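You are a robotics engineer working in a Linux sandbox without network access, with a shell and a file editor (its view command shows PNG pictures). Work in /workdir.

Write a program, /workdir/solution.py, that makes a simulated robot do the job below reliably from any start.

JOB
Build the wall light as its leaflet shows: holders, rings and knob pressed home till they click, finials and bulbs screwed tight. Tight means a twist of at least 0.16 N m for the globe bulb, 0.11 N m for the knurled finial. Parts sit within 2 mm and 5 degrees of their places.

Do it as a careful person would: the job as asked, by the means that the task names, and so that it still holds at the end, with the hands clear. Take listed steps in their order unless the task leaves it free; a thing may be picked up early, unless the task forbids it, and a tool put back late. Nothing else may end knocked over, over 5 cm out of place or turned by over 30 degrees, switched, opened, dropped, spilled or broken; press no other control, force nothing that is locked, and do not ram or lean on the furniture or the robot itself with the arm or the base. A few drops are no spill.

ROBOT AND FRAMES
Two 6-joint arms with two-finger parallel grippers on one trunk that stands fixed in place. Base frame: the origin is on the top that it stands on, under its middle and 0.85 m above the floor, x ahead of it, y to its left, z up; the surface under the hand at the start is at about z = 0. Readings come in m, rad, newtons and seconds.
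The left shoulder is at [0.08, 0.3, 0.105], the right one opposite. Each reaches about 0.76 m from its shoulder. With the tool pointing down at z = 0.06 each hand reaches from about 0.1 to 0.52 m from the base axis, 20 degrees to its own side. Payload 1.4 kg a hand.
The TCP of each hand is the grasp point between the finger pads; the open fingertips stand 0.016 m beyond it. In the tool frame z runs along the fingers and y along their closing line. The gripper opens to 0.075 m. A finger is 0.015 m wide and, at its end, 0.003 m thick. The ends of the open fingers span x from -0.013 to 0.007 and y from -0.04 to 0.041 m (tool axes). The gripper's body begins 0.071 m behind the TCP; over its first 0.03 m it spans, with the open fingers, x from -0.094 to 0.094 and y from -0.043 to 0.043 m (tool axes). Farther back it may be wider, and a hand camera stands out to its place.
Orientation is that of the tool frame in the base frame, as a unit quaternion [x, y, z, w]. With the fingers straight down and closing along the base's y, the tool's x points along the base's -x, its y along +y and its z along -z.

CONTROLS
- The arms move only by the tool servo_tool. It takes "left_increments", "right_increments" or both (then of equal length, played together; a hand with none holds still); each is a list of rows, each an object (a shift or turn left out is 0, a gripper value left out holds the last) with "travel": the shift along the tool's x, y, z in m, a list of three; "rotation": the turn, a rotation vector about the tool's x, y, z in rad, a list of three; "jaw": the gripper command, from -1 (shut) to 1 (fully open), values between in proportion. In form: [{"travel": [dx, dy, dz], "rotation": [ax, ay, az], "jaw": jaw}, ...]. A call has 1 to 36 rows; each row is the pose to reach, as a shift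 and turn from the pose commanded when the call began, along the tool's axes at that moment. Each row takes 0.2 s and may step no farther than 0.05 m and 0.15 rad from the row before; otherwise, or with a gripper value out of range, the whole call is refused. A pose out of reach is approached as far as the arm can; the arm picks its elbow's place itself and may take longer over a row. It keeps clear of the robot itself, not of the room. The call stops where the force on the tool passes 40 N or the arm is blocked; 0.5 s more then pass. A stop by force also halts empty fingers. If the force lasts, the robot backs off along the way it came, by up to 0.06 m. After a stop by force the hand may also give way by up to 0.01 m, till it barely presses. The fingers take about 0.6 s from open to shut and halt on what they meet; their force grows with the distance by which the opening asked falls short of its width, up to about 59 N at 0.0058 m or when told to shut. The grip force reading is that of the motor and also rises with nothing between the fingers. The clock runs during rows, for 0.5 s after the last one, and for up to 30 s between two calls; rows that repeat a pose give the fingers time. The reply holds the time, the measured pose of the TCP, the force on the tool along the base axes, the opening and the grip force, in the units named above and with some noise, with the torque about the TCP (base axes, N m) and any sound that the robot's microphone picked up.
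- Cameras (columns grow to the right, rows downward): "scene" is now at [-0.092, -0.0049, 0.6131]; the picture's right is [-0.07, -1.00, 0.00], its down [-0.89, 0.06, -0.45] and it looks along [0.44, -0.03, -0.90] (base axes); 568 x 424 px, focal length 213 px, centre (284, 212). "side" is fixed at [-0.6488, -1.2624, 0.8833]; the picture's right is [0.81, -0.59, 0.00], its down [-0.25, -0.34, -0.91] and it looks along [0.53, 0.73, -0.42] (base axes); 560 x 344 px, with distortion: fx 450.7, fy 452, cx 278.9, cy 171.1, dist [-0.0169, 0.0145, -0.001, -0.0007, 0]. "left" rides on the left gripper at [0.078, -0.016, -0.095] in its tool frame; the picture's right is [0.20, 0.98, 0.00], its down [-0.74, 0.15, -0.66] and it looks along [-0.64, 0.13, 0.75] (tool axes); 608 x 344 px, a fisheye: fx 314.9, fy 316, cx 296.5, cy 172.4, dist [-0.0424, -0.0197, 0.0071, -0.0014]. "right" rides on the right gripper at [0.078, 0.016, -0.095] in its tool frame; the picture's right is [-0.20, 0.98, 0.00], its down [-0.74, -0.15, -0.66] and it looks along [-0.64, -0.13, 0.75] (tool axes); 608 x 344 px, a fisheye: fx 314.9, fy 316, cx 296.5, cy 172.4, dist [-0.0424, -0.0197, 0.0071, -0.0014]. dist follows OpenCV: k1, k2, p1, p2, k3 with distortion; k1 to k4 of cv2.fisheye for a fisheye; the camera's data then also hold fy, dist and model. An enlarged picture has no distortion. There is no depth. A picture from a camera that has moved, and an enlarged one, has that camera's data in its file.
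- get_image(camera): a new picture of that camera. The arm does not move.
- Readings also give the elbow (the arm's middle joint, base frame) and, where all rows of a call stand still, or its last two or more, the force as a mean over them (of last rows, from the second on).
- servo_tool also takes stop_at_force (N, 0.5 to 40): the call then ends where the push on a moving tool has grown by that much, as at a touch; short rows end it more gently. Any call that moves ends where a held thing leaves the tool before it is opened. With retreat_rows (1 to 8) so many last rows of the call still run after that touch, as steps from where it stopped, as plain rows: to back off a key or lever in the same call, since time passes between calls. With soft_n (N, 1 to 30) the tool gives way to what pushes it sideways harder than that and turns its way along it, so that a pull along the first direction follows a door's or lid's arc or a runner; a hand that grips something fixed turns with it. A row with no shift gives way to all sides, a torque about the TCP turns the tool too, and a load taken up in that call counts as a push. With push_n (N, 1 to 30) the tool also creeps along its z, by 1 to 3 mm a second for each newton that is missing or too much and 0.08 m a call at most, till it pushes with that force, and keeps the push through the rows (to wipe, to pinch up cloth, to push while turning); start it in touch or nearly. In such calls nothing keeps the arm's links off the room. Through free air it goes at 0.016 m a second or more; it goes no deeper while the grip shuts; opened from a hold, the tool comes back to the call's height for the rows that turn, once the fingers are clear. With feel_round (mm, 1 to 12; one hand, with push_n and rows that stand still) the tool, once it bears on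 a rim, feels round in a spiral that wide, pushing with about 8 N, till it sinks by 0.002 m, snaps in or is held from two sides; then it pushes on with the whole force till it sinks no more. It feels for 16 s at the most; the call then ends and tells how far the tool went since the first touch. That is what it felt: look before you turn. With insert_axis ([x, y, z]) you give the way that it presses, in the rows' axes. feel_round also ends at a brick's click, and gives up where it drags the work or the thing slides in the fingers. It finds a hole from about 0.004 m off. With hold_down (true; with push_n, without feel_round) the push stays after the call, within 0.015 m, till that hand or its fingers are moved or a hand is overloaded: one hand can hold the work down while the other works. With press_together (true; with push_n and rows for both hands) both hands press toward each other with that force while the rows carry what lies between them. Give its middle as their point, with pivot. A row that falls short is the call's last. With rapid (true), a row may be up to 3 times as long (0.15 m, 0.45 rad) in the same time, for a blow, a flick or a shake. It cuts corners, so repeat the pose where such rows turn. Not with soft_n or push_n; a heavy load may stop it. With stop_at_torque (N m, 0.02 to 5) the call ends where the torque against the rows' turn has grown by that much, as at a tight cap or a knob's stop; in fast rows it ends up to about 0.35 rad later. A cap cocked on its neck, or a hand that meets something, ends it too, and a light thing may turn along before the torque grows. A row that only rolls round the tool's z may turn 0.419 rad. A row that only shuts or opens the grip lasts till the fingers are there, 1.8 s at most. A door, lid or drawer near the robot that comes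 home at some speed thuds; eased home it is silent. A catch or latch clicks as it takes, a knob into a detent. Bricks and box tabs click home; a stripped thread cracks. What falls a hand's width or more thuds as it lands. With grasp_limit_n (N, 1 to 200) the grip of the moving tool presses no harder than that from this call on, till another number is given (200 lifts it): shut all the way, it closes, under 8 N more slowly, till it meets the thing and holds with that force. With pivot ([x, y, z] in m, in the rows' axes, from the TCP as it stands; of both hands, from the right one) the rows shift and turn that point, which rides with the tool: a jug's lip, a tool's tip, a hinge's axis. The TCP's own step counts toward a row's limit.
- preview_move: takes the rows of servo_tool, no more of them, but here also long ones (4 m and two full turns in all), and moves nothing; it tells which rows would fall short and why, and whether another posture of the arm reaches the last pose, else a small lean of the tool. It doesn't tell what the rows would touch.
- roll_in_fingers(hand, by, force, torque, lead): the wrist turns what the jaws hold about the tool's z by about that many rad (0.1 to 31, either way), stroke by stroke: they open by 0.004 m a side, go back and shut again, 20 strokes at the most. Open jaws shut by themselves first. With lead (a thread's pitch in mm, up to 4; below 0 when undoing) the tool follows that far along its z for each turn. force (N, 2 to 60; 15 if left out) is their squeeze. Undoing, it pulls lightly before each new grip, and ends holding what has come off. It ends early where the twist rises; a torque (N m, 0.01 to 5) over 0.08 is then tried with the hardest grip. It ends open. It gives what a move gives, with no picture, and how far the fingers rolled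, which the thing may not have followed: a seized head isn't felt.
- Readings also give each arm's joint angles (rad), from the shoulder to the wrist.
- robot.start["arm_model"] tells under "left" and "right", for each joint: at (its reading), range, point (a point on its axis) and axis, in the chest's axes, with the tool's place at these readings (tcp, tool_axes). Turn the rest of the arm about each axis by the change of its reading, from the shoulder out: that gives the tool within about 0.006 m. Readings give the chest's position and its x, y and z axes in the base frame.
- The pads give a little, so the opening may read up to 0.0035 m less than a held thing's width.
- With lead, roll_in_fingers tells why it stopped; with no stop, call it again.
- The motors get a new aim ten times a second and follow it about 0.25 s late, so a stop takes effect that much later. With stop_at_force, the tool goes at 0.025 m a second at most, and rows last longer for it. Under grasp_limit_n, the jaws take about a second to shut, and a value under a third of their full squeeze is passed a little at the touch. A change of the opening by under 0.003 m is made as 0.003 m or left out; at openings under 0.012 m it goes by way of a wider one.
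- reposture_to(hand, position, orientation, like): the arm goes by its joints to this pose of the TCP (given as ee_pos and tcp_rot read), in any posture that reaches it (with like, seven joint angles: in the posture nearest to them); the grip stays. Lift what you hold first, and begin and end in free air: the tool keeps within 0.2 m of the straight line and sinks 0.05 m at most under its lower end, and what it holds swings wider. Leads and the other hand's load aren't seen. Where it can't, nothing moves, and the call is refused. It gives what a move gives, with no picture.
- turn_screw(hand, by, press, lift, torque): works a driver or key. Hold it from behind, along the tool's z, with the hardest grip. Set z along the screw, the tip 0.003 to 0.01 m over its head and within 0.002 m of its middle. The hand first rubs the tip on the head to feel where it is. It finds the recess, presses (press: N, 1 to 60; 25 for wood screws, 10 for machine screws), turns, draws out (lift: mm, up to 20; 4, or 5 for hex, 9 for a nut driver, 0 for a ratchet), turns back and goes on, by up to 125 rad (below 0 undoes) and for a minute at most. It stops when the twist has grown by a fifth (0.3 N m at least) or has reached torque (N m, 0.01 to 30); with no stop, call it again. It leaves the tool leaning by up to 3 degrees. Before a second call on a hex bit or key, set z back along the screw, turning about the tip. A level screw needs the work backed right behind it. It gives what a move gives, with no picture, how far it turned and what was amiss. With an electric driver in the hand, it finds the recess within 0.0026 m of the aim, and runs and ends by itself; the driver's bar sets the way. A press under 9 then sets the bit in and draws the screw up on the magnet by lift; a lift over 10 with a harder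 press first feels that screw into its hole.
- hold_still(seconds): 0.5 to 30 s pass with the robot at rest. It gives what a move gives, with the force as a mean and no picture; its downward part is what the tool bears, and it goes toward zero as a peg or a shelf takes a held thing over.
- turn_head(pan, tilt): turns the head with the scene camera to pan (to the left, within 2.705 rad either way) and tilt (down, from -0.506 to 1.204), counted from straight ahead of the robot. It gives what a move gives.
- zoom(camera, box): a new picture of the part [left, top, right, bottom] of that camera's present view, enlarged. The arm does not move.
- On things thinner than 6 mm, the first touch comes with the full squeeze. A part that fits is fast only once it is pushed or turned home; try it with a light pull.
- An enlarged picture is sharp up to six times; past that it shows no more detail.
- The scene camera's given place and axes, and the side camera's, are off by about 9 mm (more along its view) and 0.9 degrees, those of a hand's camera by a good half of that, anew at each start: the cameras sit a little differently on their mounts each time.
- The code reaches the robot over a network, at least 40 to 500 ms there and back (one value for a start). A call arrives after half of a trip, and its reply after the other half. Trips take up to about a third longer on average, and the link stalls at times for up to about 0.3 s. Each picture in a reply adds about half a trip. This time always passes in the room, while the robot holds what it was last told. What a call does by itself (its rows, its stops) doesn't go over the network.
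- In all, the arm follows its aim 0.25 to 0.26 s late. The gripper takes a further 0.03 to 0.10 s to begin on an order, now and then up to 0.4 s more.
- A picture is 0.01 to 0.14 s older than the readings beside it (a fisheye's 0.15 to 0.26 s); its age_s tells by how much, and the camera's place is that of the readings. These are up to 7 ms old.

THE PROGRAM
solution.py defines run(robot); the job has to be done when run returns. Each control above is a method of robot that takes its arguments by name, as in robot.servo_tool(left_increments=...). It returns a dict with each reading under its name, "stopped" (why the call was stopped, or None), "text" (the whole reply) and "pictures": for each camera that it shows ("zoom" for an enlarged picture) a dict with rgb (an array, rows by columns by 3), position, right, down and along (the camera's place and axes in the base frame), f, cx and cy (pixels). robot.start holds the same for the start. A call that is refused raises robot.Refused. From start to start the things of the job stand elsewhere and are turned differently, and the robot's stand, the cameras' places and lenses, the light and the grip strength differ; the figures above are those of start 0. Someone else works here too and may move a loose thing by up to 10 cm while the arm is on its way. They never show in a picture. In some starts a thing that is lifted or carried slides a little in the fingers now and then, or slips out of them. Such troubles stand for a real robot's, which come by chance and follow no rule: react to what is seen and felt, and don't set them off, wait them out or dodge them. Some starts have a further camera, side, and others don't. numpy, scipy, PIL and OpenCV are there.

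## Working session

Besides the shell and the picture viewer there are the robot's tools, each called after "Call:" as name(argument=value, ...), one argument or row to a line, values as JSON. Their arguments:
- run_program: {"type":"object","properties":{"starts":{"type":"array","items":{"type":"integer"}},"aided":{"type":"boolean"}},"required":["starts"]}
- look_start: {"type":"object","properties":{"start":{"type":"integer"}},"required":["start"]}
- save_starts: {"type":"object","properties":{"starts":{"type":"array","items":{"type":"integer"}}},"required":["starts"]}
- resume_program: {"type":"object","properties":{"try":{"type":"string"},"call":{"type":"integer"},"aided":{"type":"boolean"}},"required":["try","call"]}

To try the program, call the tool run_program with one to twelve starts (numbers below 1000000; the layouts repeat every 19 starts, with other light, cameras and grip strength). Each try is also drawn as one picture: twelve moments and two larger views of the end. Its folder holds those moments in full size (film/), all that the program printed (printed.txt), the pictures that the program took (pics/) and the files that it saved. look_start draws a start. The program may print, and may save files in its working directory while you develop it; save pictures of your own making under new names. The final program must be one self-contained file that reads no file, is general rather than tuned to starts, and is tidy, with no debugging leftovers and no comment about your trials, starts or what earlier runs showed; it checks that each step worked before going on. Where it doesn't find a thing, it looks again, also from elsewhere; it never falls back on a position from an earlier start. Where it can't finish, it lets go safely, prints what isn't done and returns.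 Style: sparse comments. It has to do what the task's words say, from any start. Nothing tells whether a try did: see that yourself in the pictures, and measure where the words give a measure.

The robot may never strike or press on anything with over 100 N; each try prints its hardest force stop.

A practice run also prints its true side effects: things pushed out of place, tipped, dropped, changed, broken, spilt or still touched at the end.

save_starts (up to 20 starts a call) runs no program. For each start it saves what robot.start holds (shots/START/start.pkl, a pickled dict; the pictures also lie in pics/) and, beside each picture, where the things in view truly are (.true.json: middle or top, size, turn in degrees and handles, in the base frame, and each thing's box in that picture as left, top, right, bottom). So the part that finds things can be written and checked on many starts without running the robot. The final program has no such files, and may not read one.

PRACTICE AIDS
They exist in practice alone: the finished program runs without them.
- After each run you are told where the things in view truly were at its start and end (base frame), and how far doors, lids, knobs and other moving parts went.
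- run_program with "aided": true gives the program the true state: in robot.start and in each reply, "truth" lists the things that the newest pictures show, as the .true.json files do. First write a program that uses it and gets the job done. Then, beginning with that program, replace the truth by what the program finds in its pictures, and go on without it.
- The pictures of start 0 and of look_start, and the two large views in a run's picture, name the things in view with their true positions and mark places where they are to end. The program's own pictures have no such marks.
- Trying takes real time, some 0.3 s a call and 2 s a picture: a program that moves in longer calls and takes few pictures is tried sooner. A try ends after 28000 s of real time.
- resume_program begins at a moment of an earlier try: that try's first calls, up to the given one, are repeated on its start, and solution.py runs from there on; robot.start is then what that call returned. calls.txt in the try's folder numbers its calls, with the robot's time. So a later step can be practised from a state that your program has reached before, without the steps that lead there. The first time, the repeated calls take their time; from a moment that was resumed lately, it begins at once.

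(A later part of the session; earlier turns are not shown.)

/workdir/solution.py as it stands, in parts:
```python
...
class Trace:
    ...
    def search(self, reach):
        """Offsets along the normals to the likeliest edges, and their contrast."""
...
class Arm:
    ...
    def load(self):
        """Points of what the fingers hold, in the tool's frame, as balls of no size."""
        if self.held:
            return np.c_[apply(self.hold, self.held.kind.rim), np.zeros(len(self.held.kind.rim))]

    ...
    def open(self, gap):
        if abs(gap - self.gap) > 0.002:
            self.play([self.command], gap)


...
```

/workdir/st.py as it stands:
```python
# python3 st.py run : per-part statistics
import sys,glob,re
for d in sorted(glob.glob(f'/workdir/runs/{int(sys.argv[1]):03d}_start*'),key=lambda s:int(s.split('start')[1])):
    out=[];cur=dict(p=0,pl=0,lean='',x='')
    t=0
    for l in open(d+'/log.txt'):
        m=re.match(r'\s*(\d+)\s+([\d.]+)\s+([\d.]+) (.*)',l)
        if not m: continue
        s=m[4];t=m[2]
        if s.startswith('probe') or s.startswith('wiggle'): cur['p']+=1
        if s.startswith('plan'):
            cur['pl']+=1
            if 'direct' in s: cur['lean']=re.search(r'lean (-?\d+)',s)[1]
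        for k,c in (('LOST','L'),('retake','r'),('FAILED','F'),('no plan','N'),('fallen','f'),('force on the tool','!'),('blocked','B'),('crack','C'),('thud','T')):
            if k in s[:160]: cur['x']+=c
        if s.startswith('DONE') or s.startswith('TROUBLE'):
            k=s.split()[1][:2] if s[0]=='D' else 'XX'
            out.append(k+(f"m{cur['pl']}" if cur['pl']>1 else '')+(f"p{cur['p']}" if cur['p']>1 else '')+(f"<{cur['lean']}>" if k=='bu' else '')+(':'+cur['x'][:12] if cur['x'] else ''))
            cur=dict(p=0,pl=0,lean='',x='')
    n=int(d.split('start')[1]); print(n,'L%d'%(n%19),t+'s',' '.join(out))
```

View /workdir/tmp/a.png

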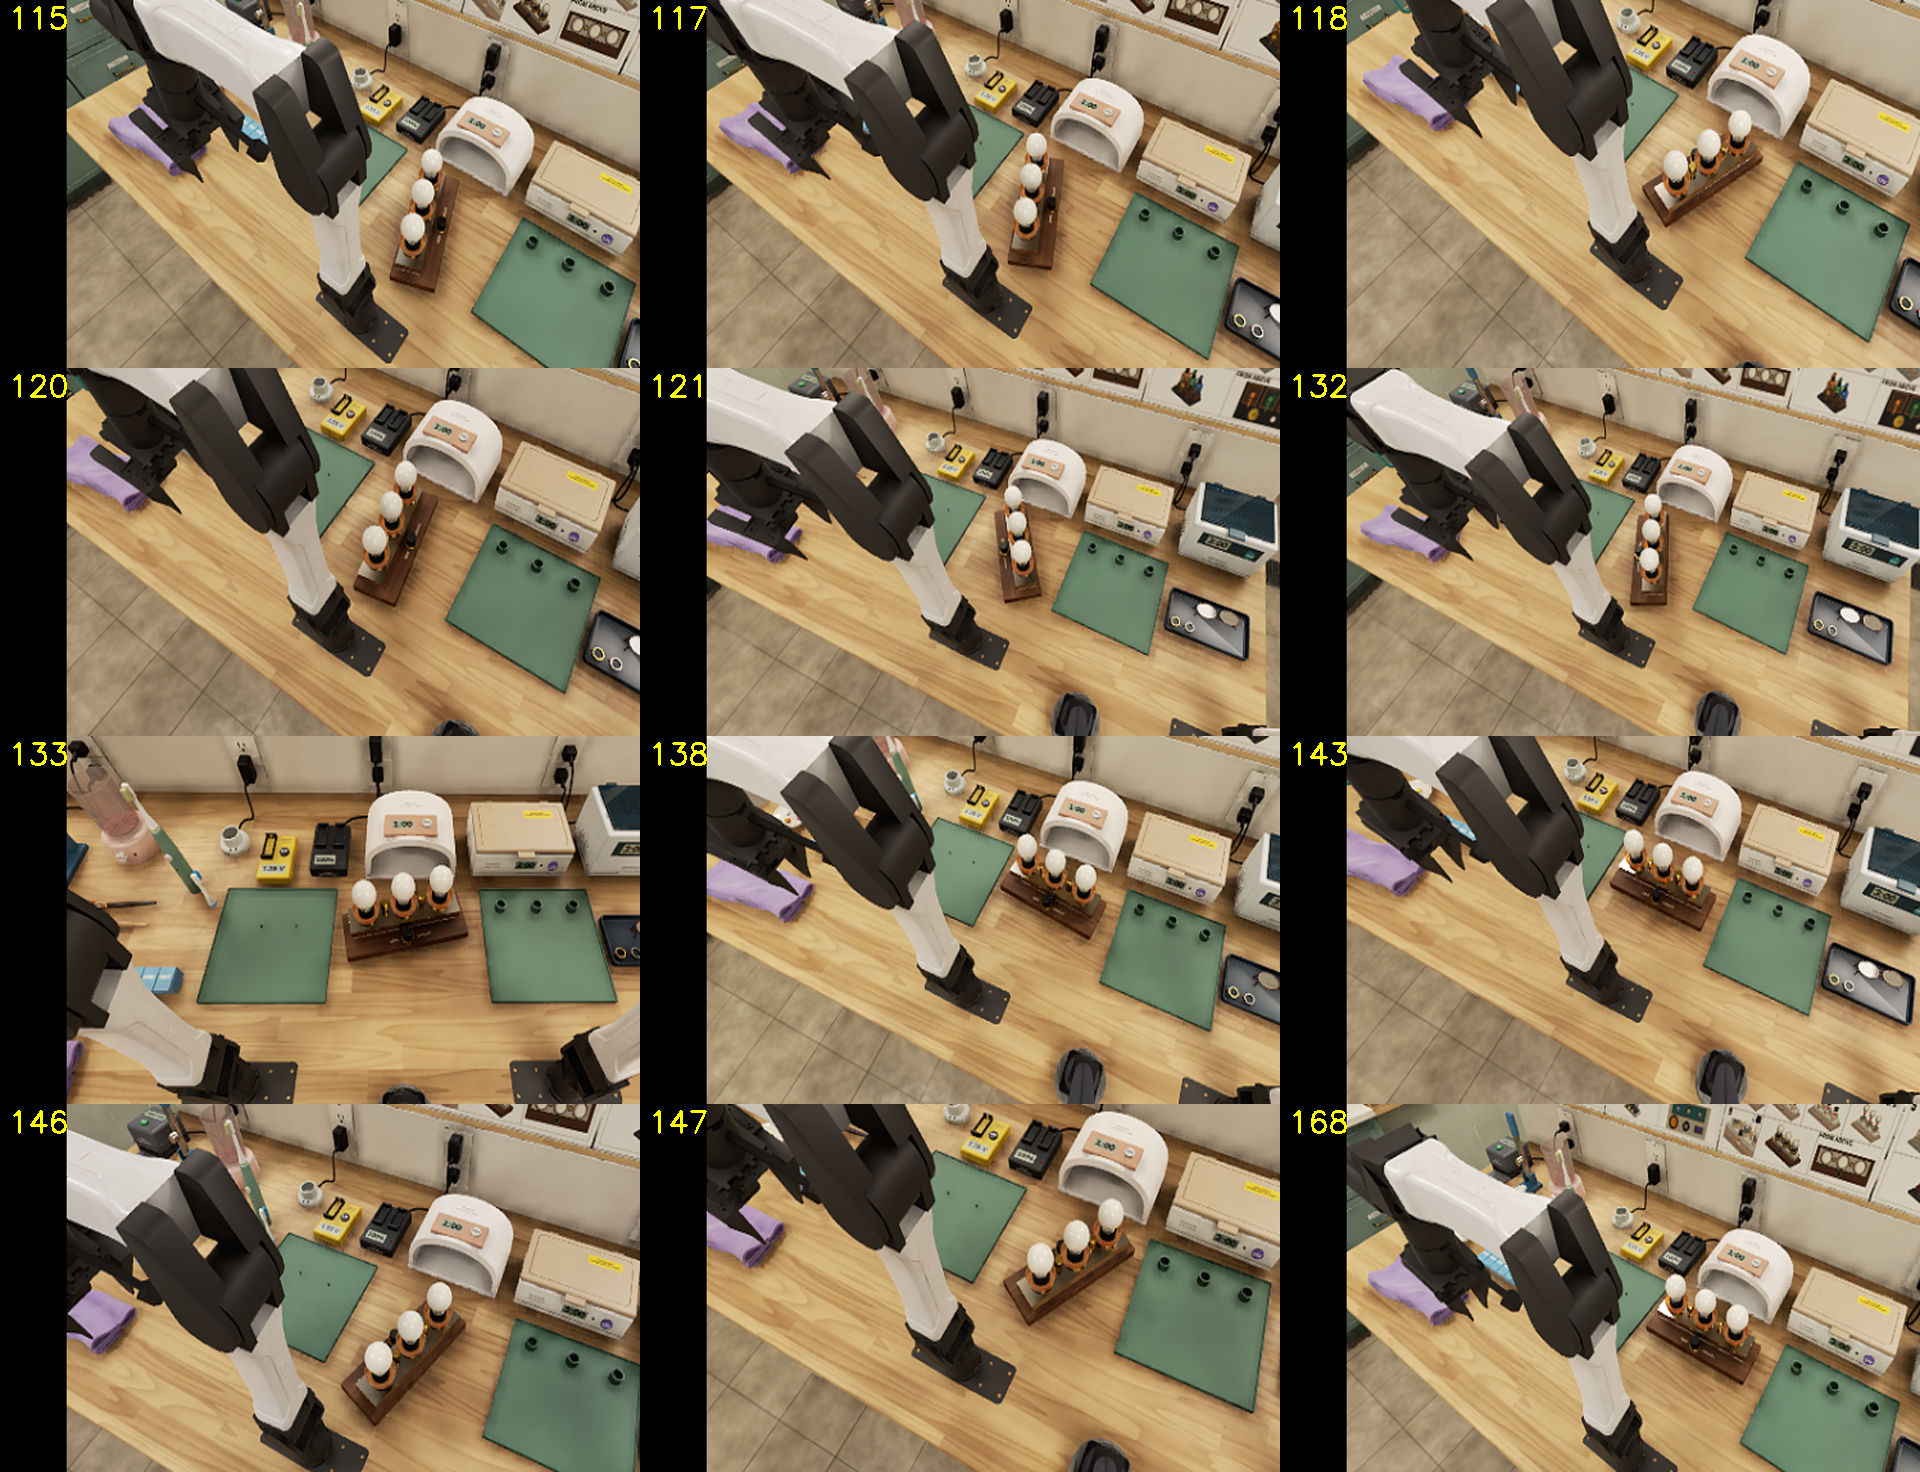

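View /workdir/tmp/b.png

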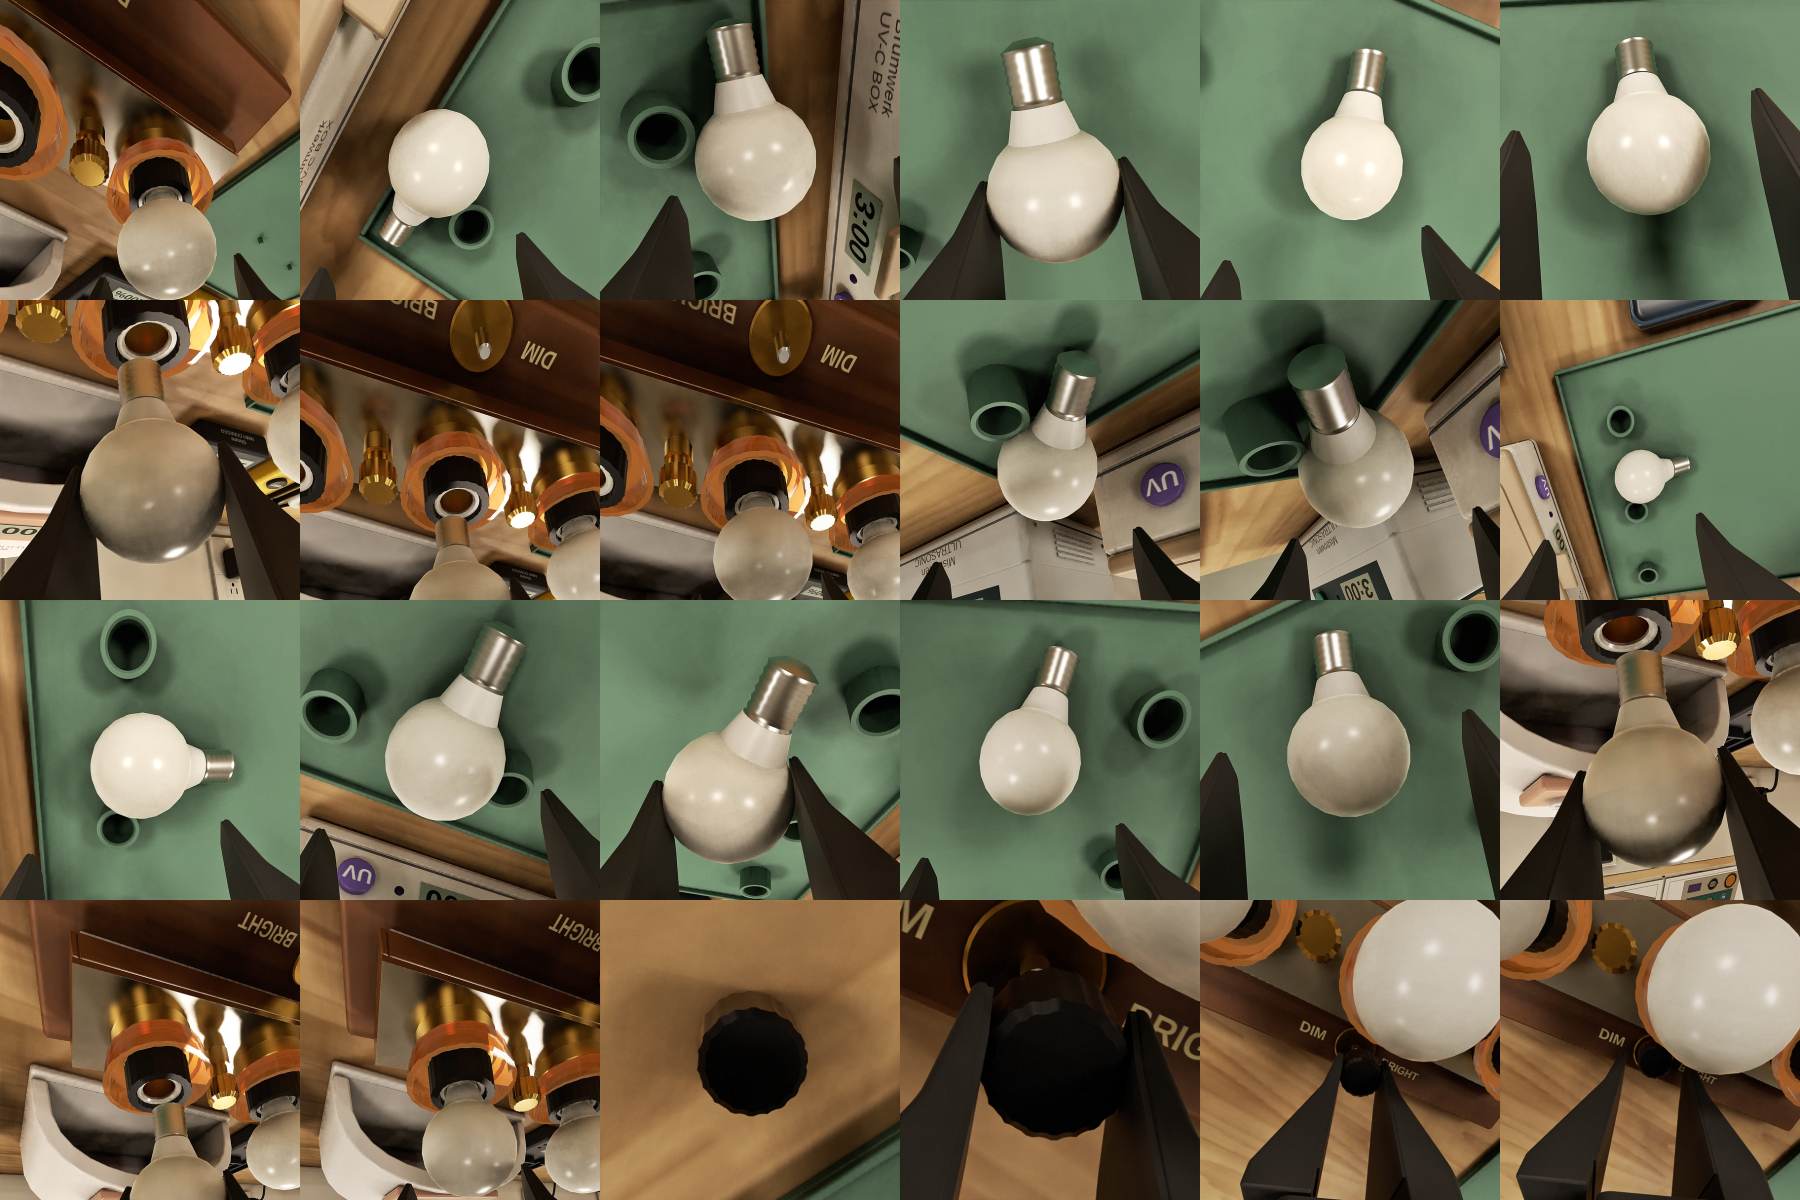

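```bash
cd /workdir && cat > t_end3.py <<'EOF'
import numpy as np, glob, re, json, cv2
D = {
115: ((290,292,20), "210 277 285 305 286 304 211 277 361 332 360 332 286 304 361 332 286 304 211 277 211 277 211 277 286 304 286 304 361 332"),
117: ((277,306,24), "199 285 271 318 273 317 199 285 344 351 345 351 271 317 345 351 199 285 272 318 272 318 272 318 199 285 199 285 345 351"),
118: ((295,285,158), "365 244 290 273 291 273 365 243 216 302 215 302 290 273 290 273 216 303 290 273 216 303 365 243 365 243 365 243 290 273"),
138: ((344,199,-97), "367 277 366 277 356 198 357 198 347 118 347 118 356 199 367 277 367 277 367 277 347 118 357 198 357 198 357 198 347 118"),
120: ((289,292,8), "208 294 287 305 287 305 207 294 367 316 366 317 286 305 287 305 208 293 208 293 366 316 287 305 287 305 208 293 366 316"),
121: ((309,286,-147), "316 275 382 319 382 319 315 275 249 231 248 231 315 275 316 275 383 319 316 275 383 319 316 275 383 319 249 231 249 231"),
132: ((286,313,-156), "364 334 365 334 291 302 292 302 219 269 218 269 293 301 292 301 291 301 365 334 218 269 218 269 291 301 365 334 365 334"),
133: ((351,-1,-78), "364 1 348 80 347 79 363 1 381 -77 380 -77 363 1 364 2 347 80 364 2 380 -77 380 -77 347 80 347 80 364 2"),
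143: ((319,289,-92), "336 368 336 368 333 288 332 289 330 208 331 208 333 289 332 288 335 368 330 208 335 368 332 288 335 368 330 208 330 208"),
146: ((274,208,159), "270 197 344 168 195 224 270 196 345 168 196 224 269 196 270 196 345 168 345 168 345 168 270 196 270 196 195 224 195 224"),
147: ((309,187,149), "234 218 371 136 302 175 301 176 370 135 233 218 301 176 302 176 371 134 234 217 371 134 302 176 371 134 234 217 234 217"),
168: ((348,300,-89), "361 381 361 301 362 301 360 381 363 221 363 221 361 301 360 381 361 301 360 381 362 221 360 381 362 221 361 301 362 221")}
for s, ((x, y, a), t) in D.items():
    P = np.array(t.split(), float).reshape(-1, 2) - (x, y); a = np.radians(a)
    L = P @ np.array([[np.cos(a), -np.sin(a)], [np.sin(a), np.cos(a)]])
    off = np.hypot(L[:, 0] - 80 * np.round(L[:, 0] / 80), L[:, 1] - 13)
    d = f'runs/051_start{s}'
    n = lambda p: int(re.search(r'/(\d+)_[a-z]+\.', p).group(1))
    head = [n(p) for p in sorted(glob.glob(d + '/pics/*.json'), key=n) if json.load(open(p))['position'][2] > 0.58 and json.load(open(p))['position'][0] < -0.03]
    print(s, 'max off mm', off.max().round(1), 'head pictures at', head)
EOF
python3 t_end3.py; sed -n '/def lose/,/def still/p;/def locate/,/def advance/p' solution.py | head -40; sed -n '/Looks for a part ever farther/,+10p' solution.py
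```

```text
115 max off mm 1.0 head pictures at [0, 4, 5, 6, 7, 85, 90, 91, 92, 94, 95, 96, 97, 98]
117 max off mm 1.6 head pictures at [0, 4, 5, 6, 7, 84, 88, 89, 91, 92, 93, 94, 95, 97]
118 max off mm 1.3 head pictures at [0, 4, 5, 6, 7, 81, 86, 87, 88, 90, 91, 92, 93, 95]
138 max off mm 1.8 head pictures at [0, 4, 5, 6, 7, 87, 92, 93, 95, 96, 97, 99, 100, 101]
120 max off mm 1.2 head pictures at [0, 4, 5, 6, 7, 84, 89, 90, 92, 93, 94, 96, 97, 98]
121 max off mm 1.2 head pictures at [0, 4, 5, 6, 7, 86, 91, 92, 93, 95, 96, 97, 98, 99]
132 max off mm 1.7 head pictures at [0, 4, 5, 6, 7, 82, 86, 87, 89, 90, 91, 92, 94, 95]
133 max off mm 1.0 head pictures at [0, 4, 5, 6, 7, 83, 84, 85, 87, 88, 89, 91, 92, 93]
143 max off mm 1.9 head pictures at [0, 4, 5, 6, 7, 84, 88, 89, 91, 92, 93, 95, 96, 97]
146 max off mm 1.4 head pictures at [0, 4, 5, 6, 7, 85, 90, 91, 93, 94, 95, 97, 98, 99]
147 max off mm 1.4 head pictures at [0, 4, 5, 6, 7, 84, 89, 90, 91, 93, 94, 95, 96, 97]
168 max off mm 1.6 head pictures at [0, 4, 5, 6, 7, 81, 85, 87, 88, 90, 91, 92, 93, 94]
    def lose(self, thing, fell=False):
        """Forgets a thing and shuns its place as a rest; the next search begins there, unless it was a doubtful find."""
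        self.bench.things.remove(thing)
        self.shunned.append(thing.centre[:2])
        fell = fell or self.bench.on_board(thing.centre[:2])
        if fell or thing.score > 0.8:
            thing.askew = thing.askew or fell
            self.lost, self.search = thing, None

    def recheck(self, arm, thing):
        """Is the thing under the hand still as it was? Where it doesn't show from here, the hand looks from elsewhere."""
        kind, home, gap = thing.kind, arm.q, arm.gap
        size = 0.11 if kind is PLATE else max(kind.radius, kind.height / 2) + 0.02
        same = self.refind(thing, self.view_from_hand(arm, thing.centre, size))
        return self.inspect(arm, thing) and self.travel(arm, home, gap=gap, rest=2) if same is None else same

    def take(self, plan, recheck):
        """Shuts the fingers on the planned thing; False where it has to be planned anew."""
        arm, thing, kind = plan.arm, plan.thing, plan.thing.kind
        self.make_room(arm)
        if (thing.askew or not thing.upright) and (thing.sharpness < 3500 or not thing.sure) and not self.inspect(arm, thing):
            return False
        taken, planned = plan.pick.tool @ inv(plan.clasp), arm.solve(shift(z=HOVER) @ plan.pick.tool)
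        above = arm.solve(shift(z=HOVER) @ nearest_like(kind, taken, thing.T) @ plan.clasp, 0.01)
        below = arm.solve(plan.pick.tool)
        wide = min(0.075, plan.pick.gap + 0.02 * all(guard_gap(arm, arm.chain.frames(q), 0.075) > 0.015 for q in (planned, below)))
        if above is None or not self.travel(arm, above, gap=wide, rest=2, then=[below]):
            arm.refused.append(planned)
            return False
        if not recheck(arm, thing):
            return False
        tool = nearest_like(kind, taken, thing.T) @ plan.clasp
        reach = min(HOVER, kind.height - kind.grip + kind.depths[0] + 0.004 if thing.upright else kind.radius + 0.012)
        miss = lambda: norm(arm.tool[:3, 3] - tool[:3, 3])
        stopped = arm.glide(shift(z=reach) @ tool, gap=plan.pick.gap)
        arm.settle(shift(z=reach) @ tool, 0.001)
        stopped = stopped or arm.glide(shift(z=0.004) @ tool, pace=0.008) or arm.glide(tool, rest=0)
        if not stopped and arm.tool[2, 3] - tool[2, 3] < 0.005:
            arm.settle(tool, 0.001, tries=2)
            for _ in range(4):
        """Looks for a part ever farther from near; pauses before each look."""
        near, board = vec(*near[:2], 0.02), [apply(self.bench.board, (*at, 0.03)) for at in SEATS]
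        yield
        self.scan(near, [kind], fallen)
        yield
        self.overlook([kind])
        for k, point in enumerate(sorted(board, key=lambda p: norm(p - near)) * bool(fallen) + self.grid(near)):
            yield
            self.scan(point, [kind], fallen if k < 8 else None)
```

```bash
cd /workdir && cmp solution.py runs/051_start168/solution.py && echo same; grep -n "'L'" st.py; grep -n -i "log('lost\|log('LOST" src/*.py; for s in 128 150; do echo == $s; grep -i -B3 -A4 " lost" runs/050_start$s/log.txt | cut -c1-200; done
```

```text
same
14:        for k,c in (('LOST','L'),('retake','r'),('FAILED','F'),('no plan','N'),('fallen','f'),('force on the tool','!'),('blocked','B'),('crack','C'),('thud','T')):
src/h_handler.py:280:            log('LOST', arm.held.kind.name, arm.opening, arm.tool[:3, 3] * 1e3)
== 128
 390  846.4  69.4 at part None [0.06 0.25 1.45] [3.5 1.  1.7]
 391  848.3  69.4 gripped 0.0169 26.4 [-0.11  0.33  1.  ]
 393  852.8  69.5    * servo_tool stopped in row 6 (left hand): the held thing left the tool; the commanded pose is now the measured one ['stopped in row 6 (left hand): the held thing left the tool; t
 394  853.7  69.5 LOST finial 0.0 [327.55 248.92 117.28]
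 396  855.7  71.7 fallen 0.61 [302. 227.  78.] [-0.04  0.4   0.92]; 0.47 [297. 181.  75.] [ 0.29 -0.33 -0.9 ]; 0.36 [231. 224.  81.] [-0.05 -0.08 -1.  ];
 396  855.7  71.9 plan finial left direct cost 0.32 [301.79 226.98  78.11] lean 0 0.13 0.034 0.00 0.034 [263.77 199.4   69.  ] 0.001
 398  860.8  73.2 refind finial [np.float64(0.04)] [-1.79  1.03 -1.72] [-0.17  0.33  0.93] True
 398  860.8  77.4 plan finial left  cost 3.88 [355.31 278.39   8.17] lean -84 0.15 0.034 0.00 0.034 [380.   405.36  14.57] 0.001
== 150
 485  985.7  85.1 at part None [-0.44 -1.4   0.01] [-1.7  2.1  2.4]
 488  989.4  85.1 gripped 0.0168 25.8 [0.4  0.6  1.48]
 491  993.4  85.2    * servo_tool stopped in row 4 (left hand): the held thing left the tool; the commanded pose is now the measured one ['stopped in row 4 (left hand): the held thing left the tool; t
 492  994.3  85.2 LOST finial 0.0 [348.55 360.81 138.03]
 494  998.5  89.9 plan finial left  cost 3.82 [359.27 392.33  14.23] lean 72 0.13 0.034 0.22 0.034 [320.   372.06  14.55] 0.001
 496 1005.6  90.4 refind finial [np.float64(0.9), np.float64(0.9)] [1.3  1.11 0.94] [0.77 0.63 0.1 ] True
 498 1009.2  90.7 refind finial [np.float64(0.89)] [-0.74 -0.4   0.24] [0.77 0.62 0.13] True
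 503 1015.9  90.7 at part None [0.06 0.23 0.25] [-0.5  0.9  0.9]
```

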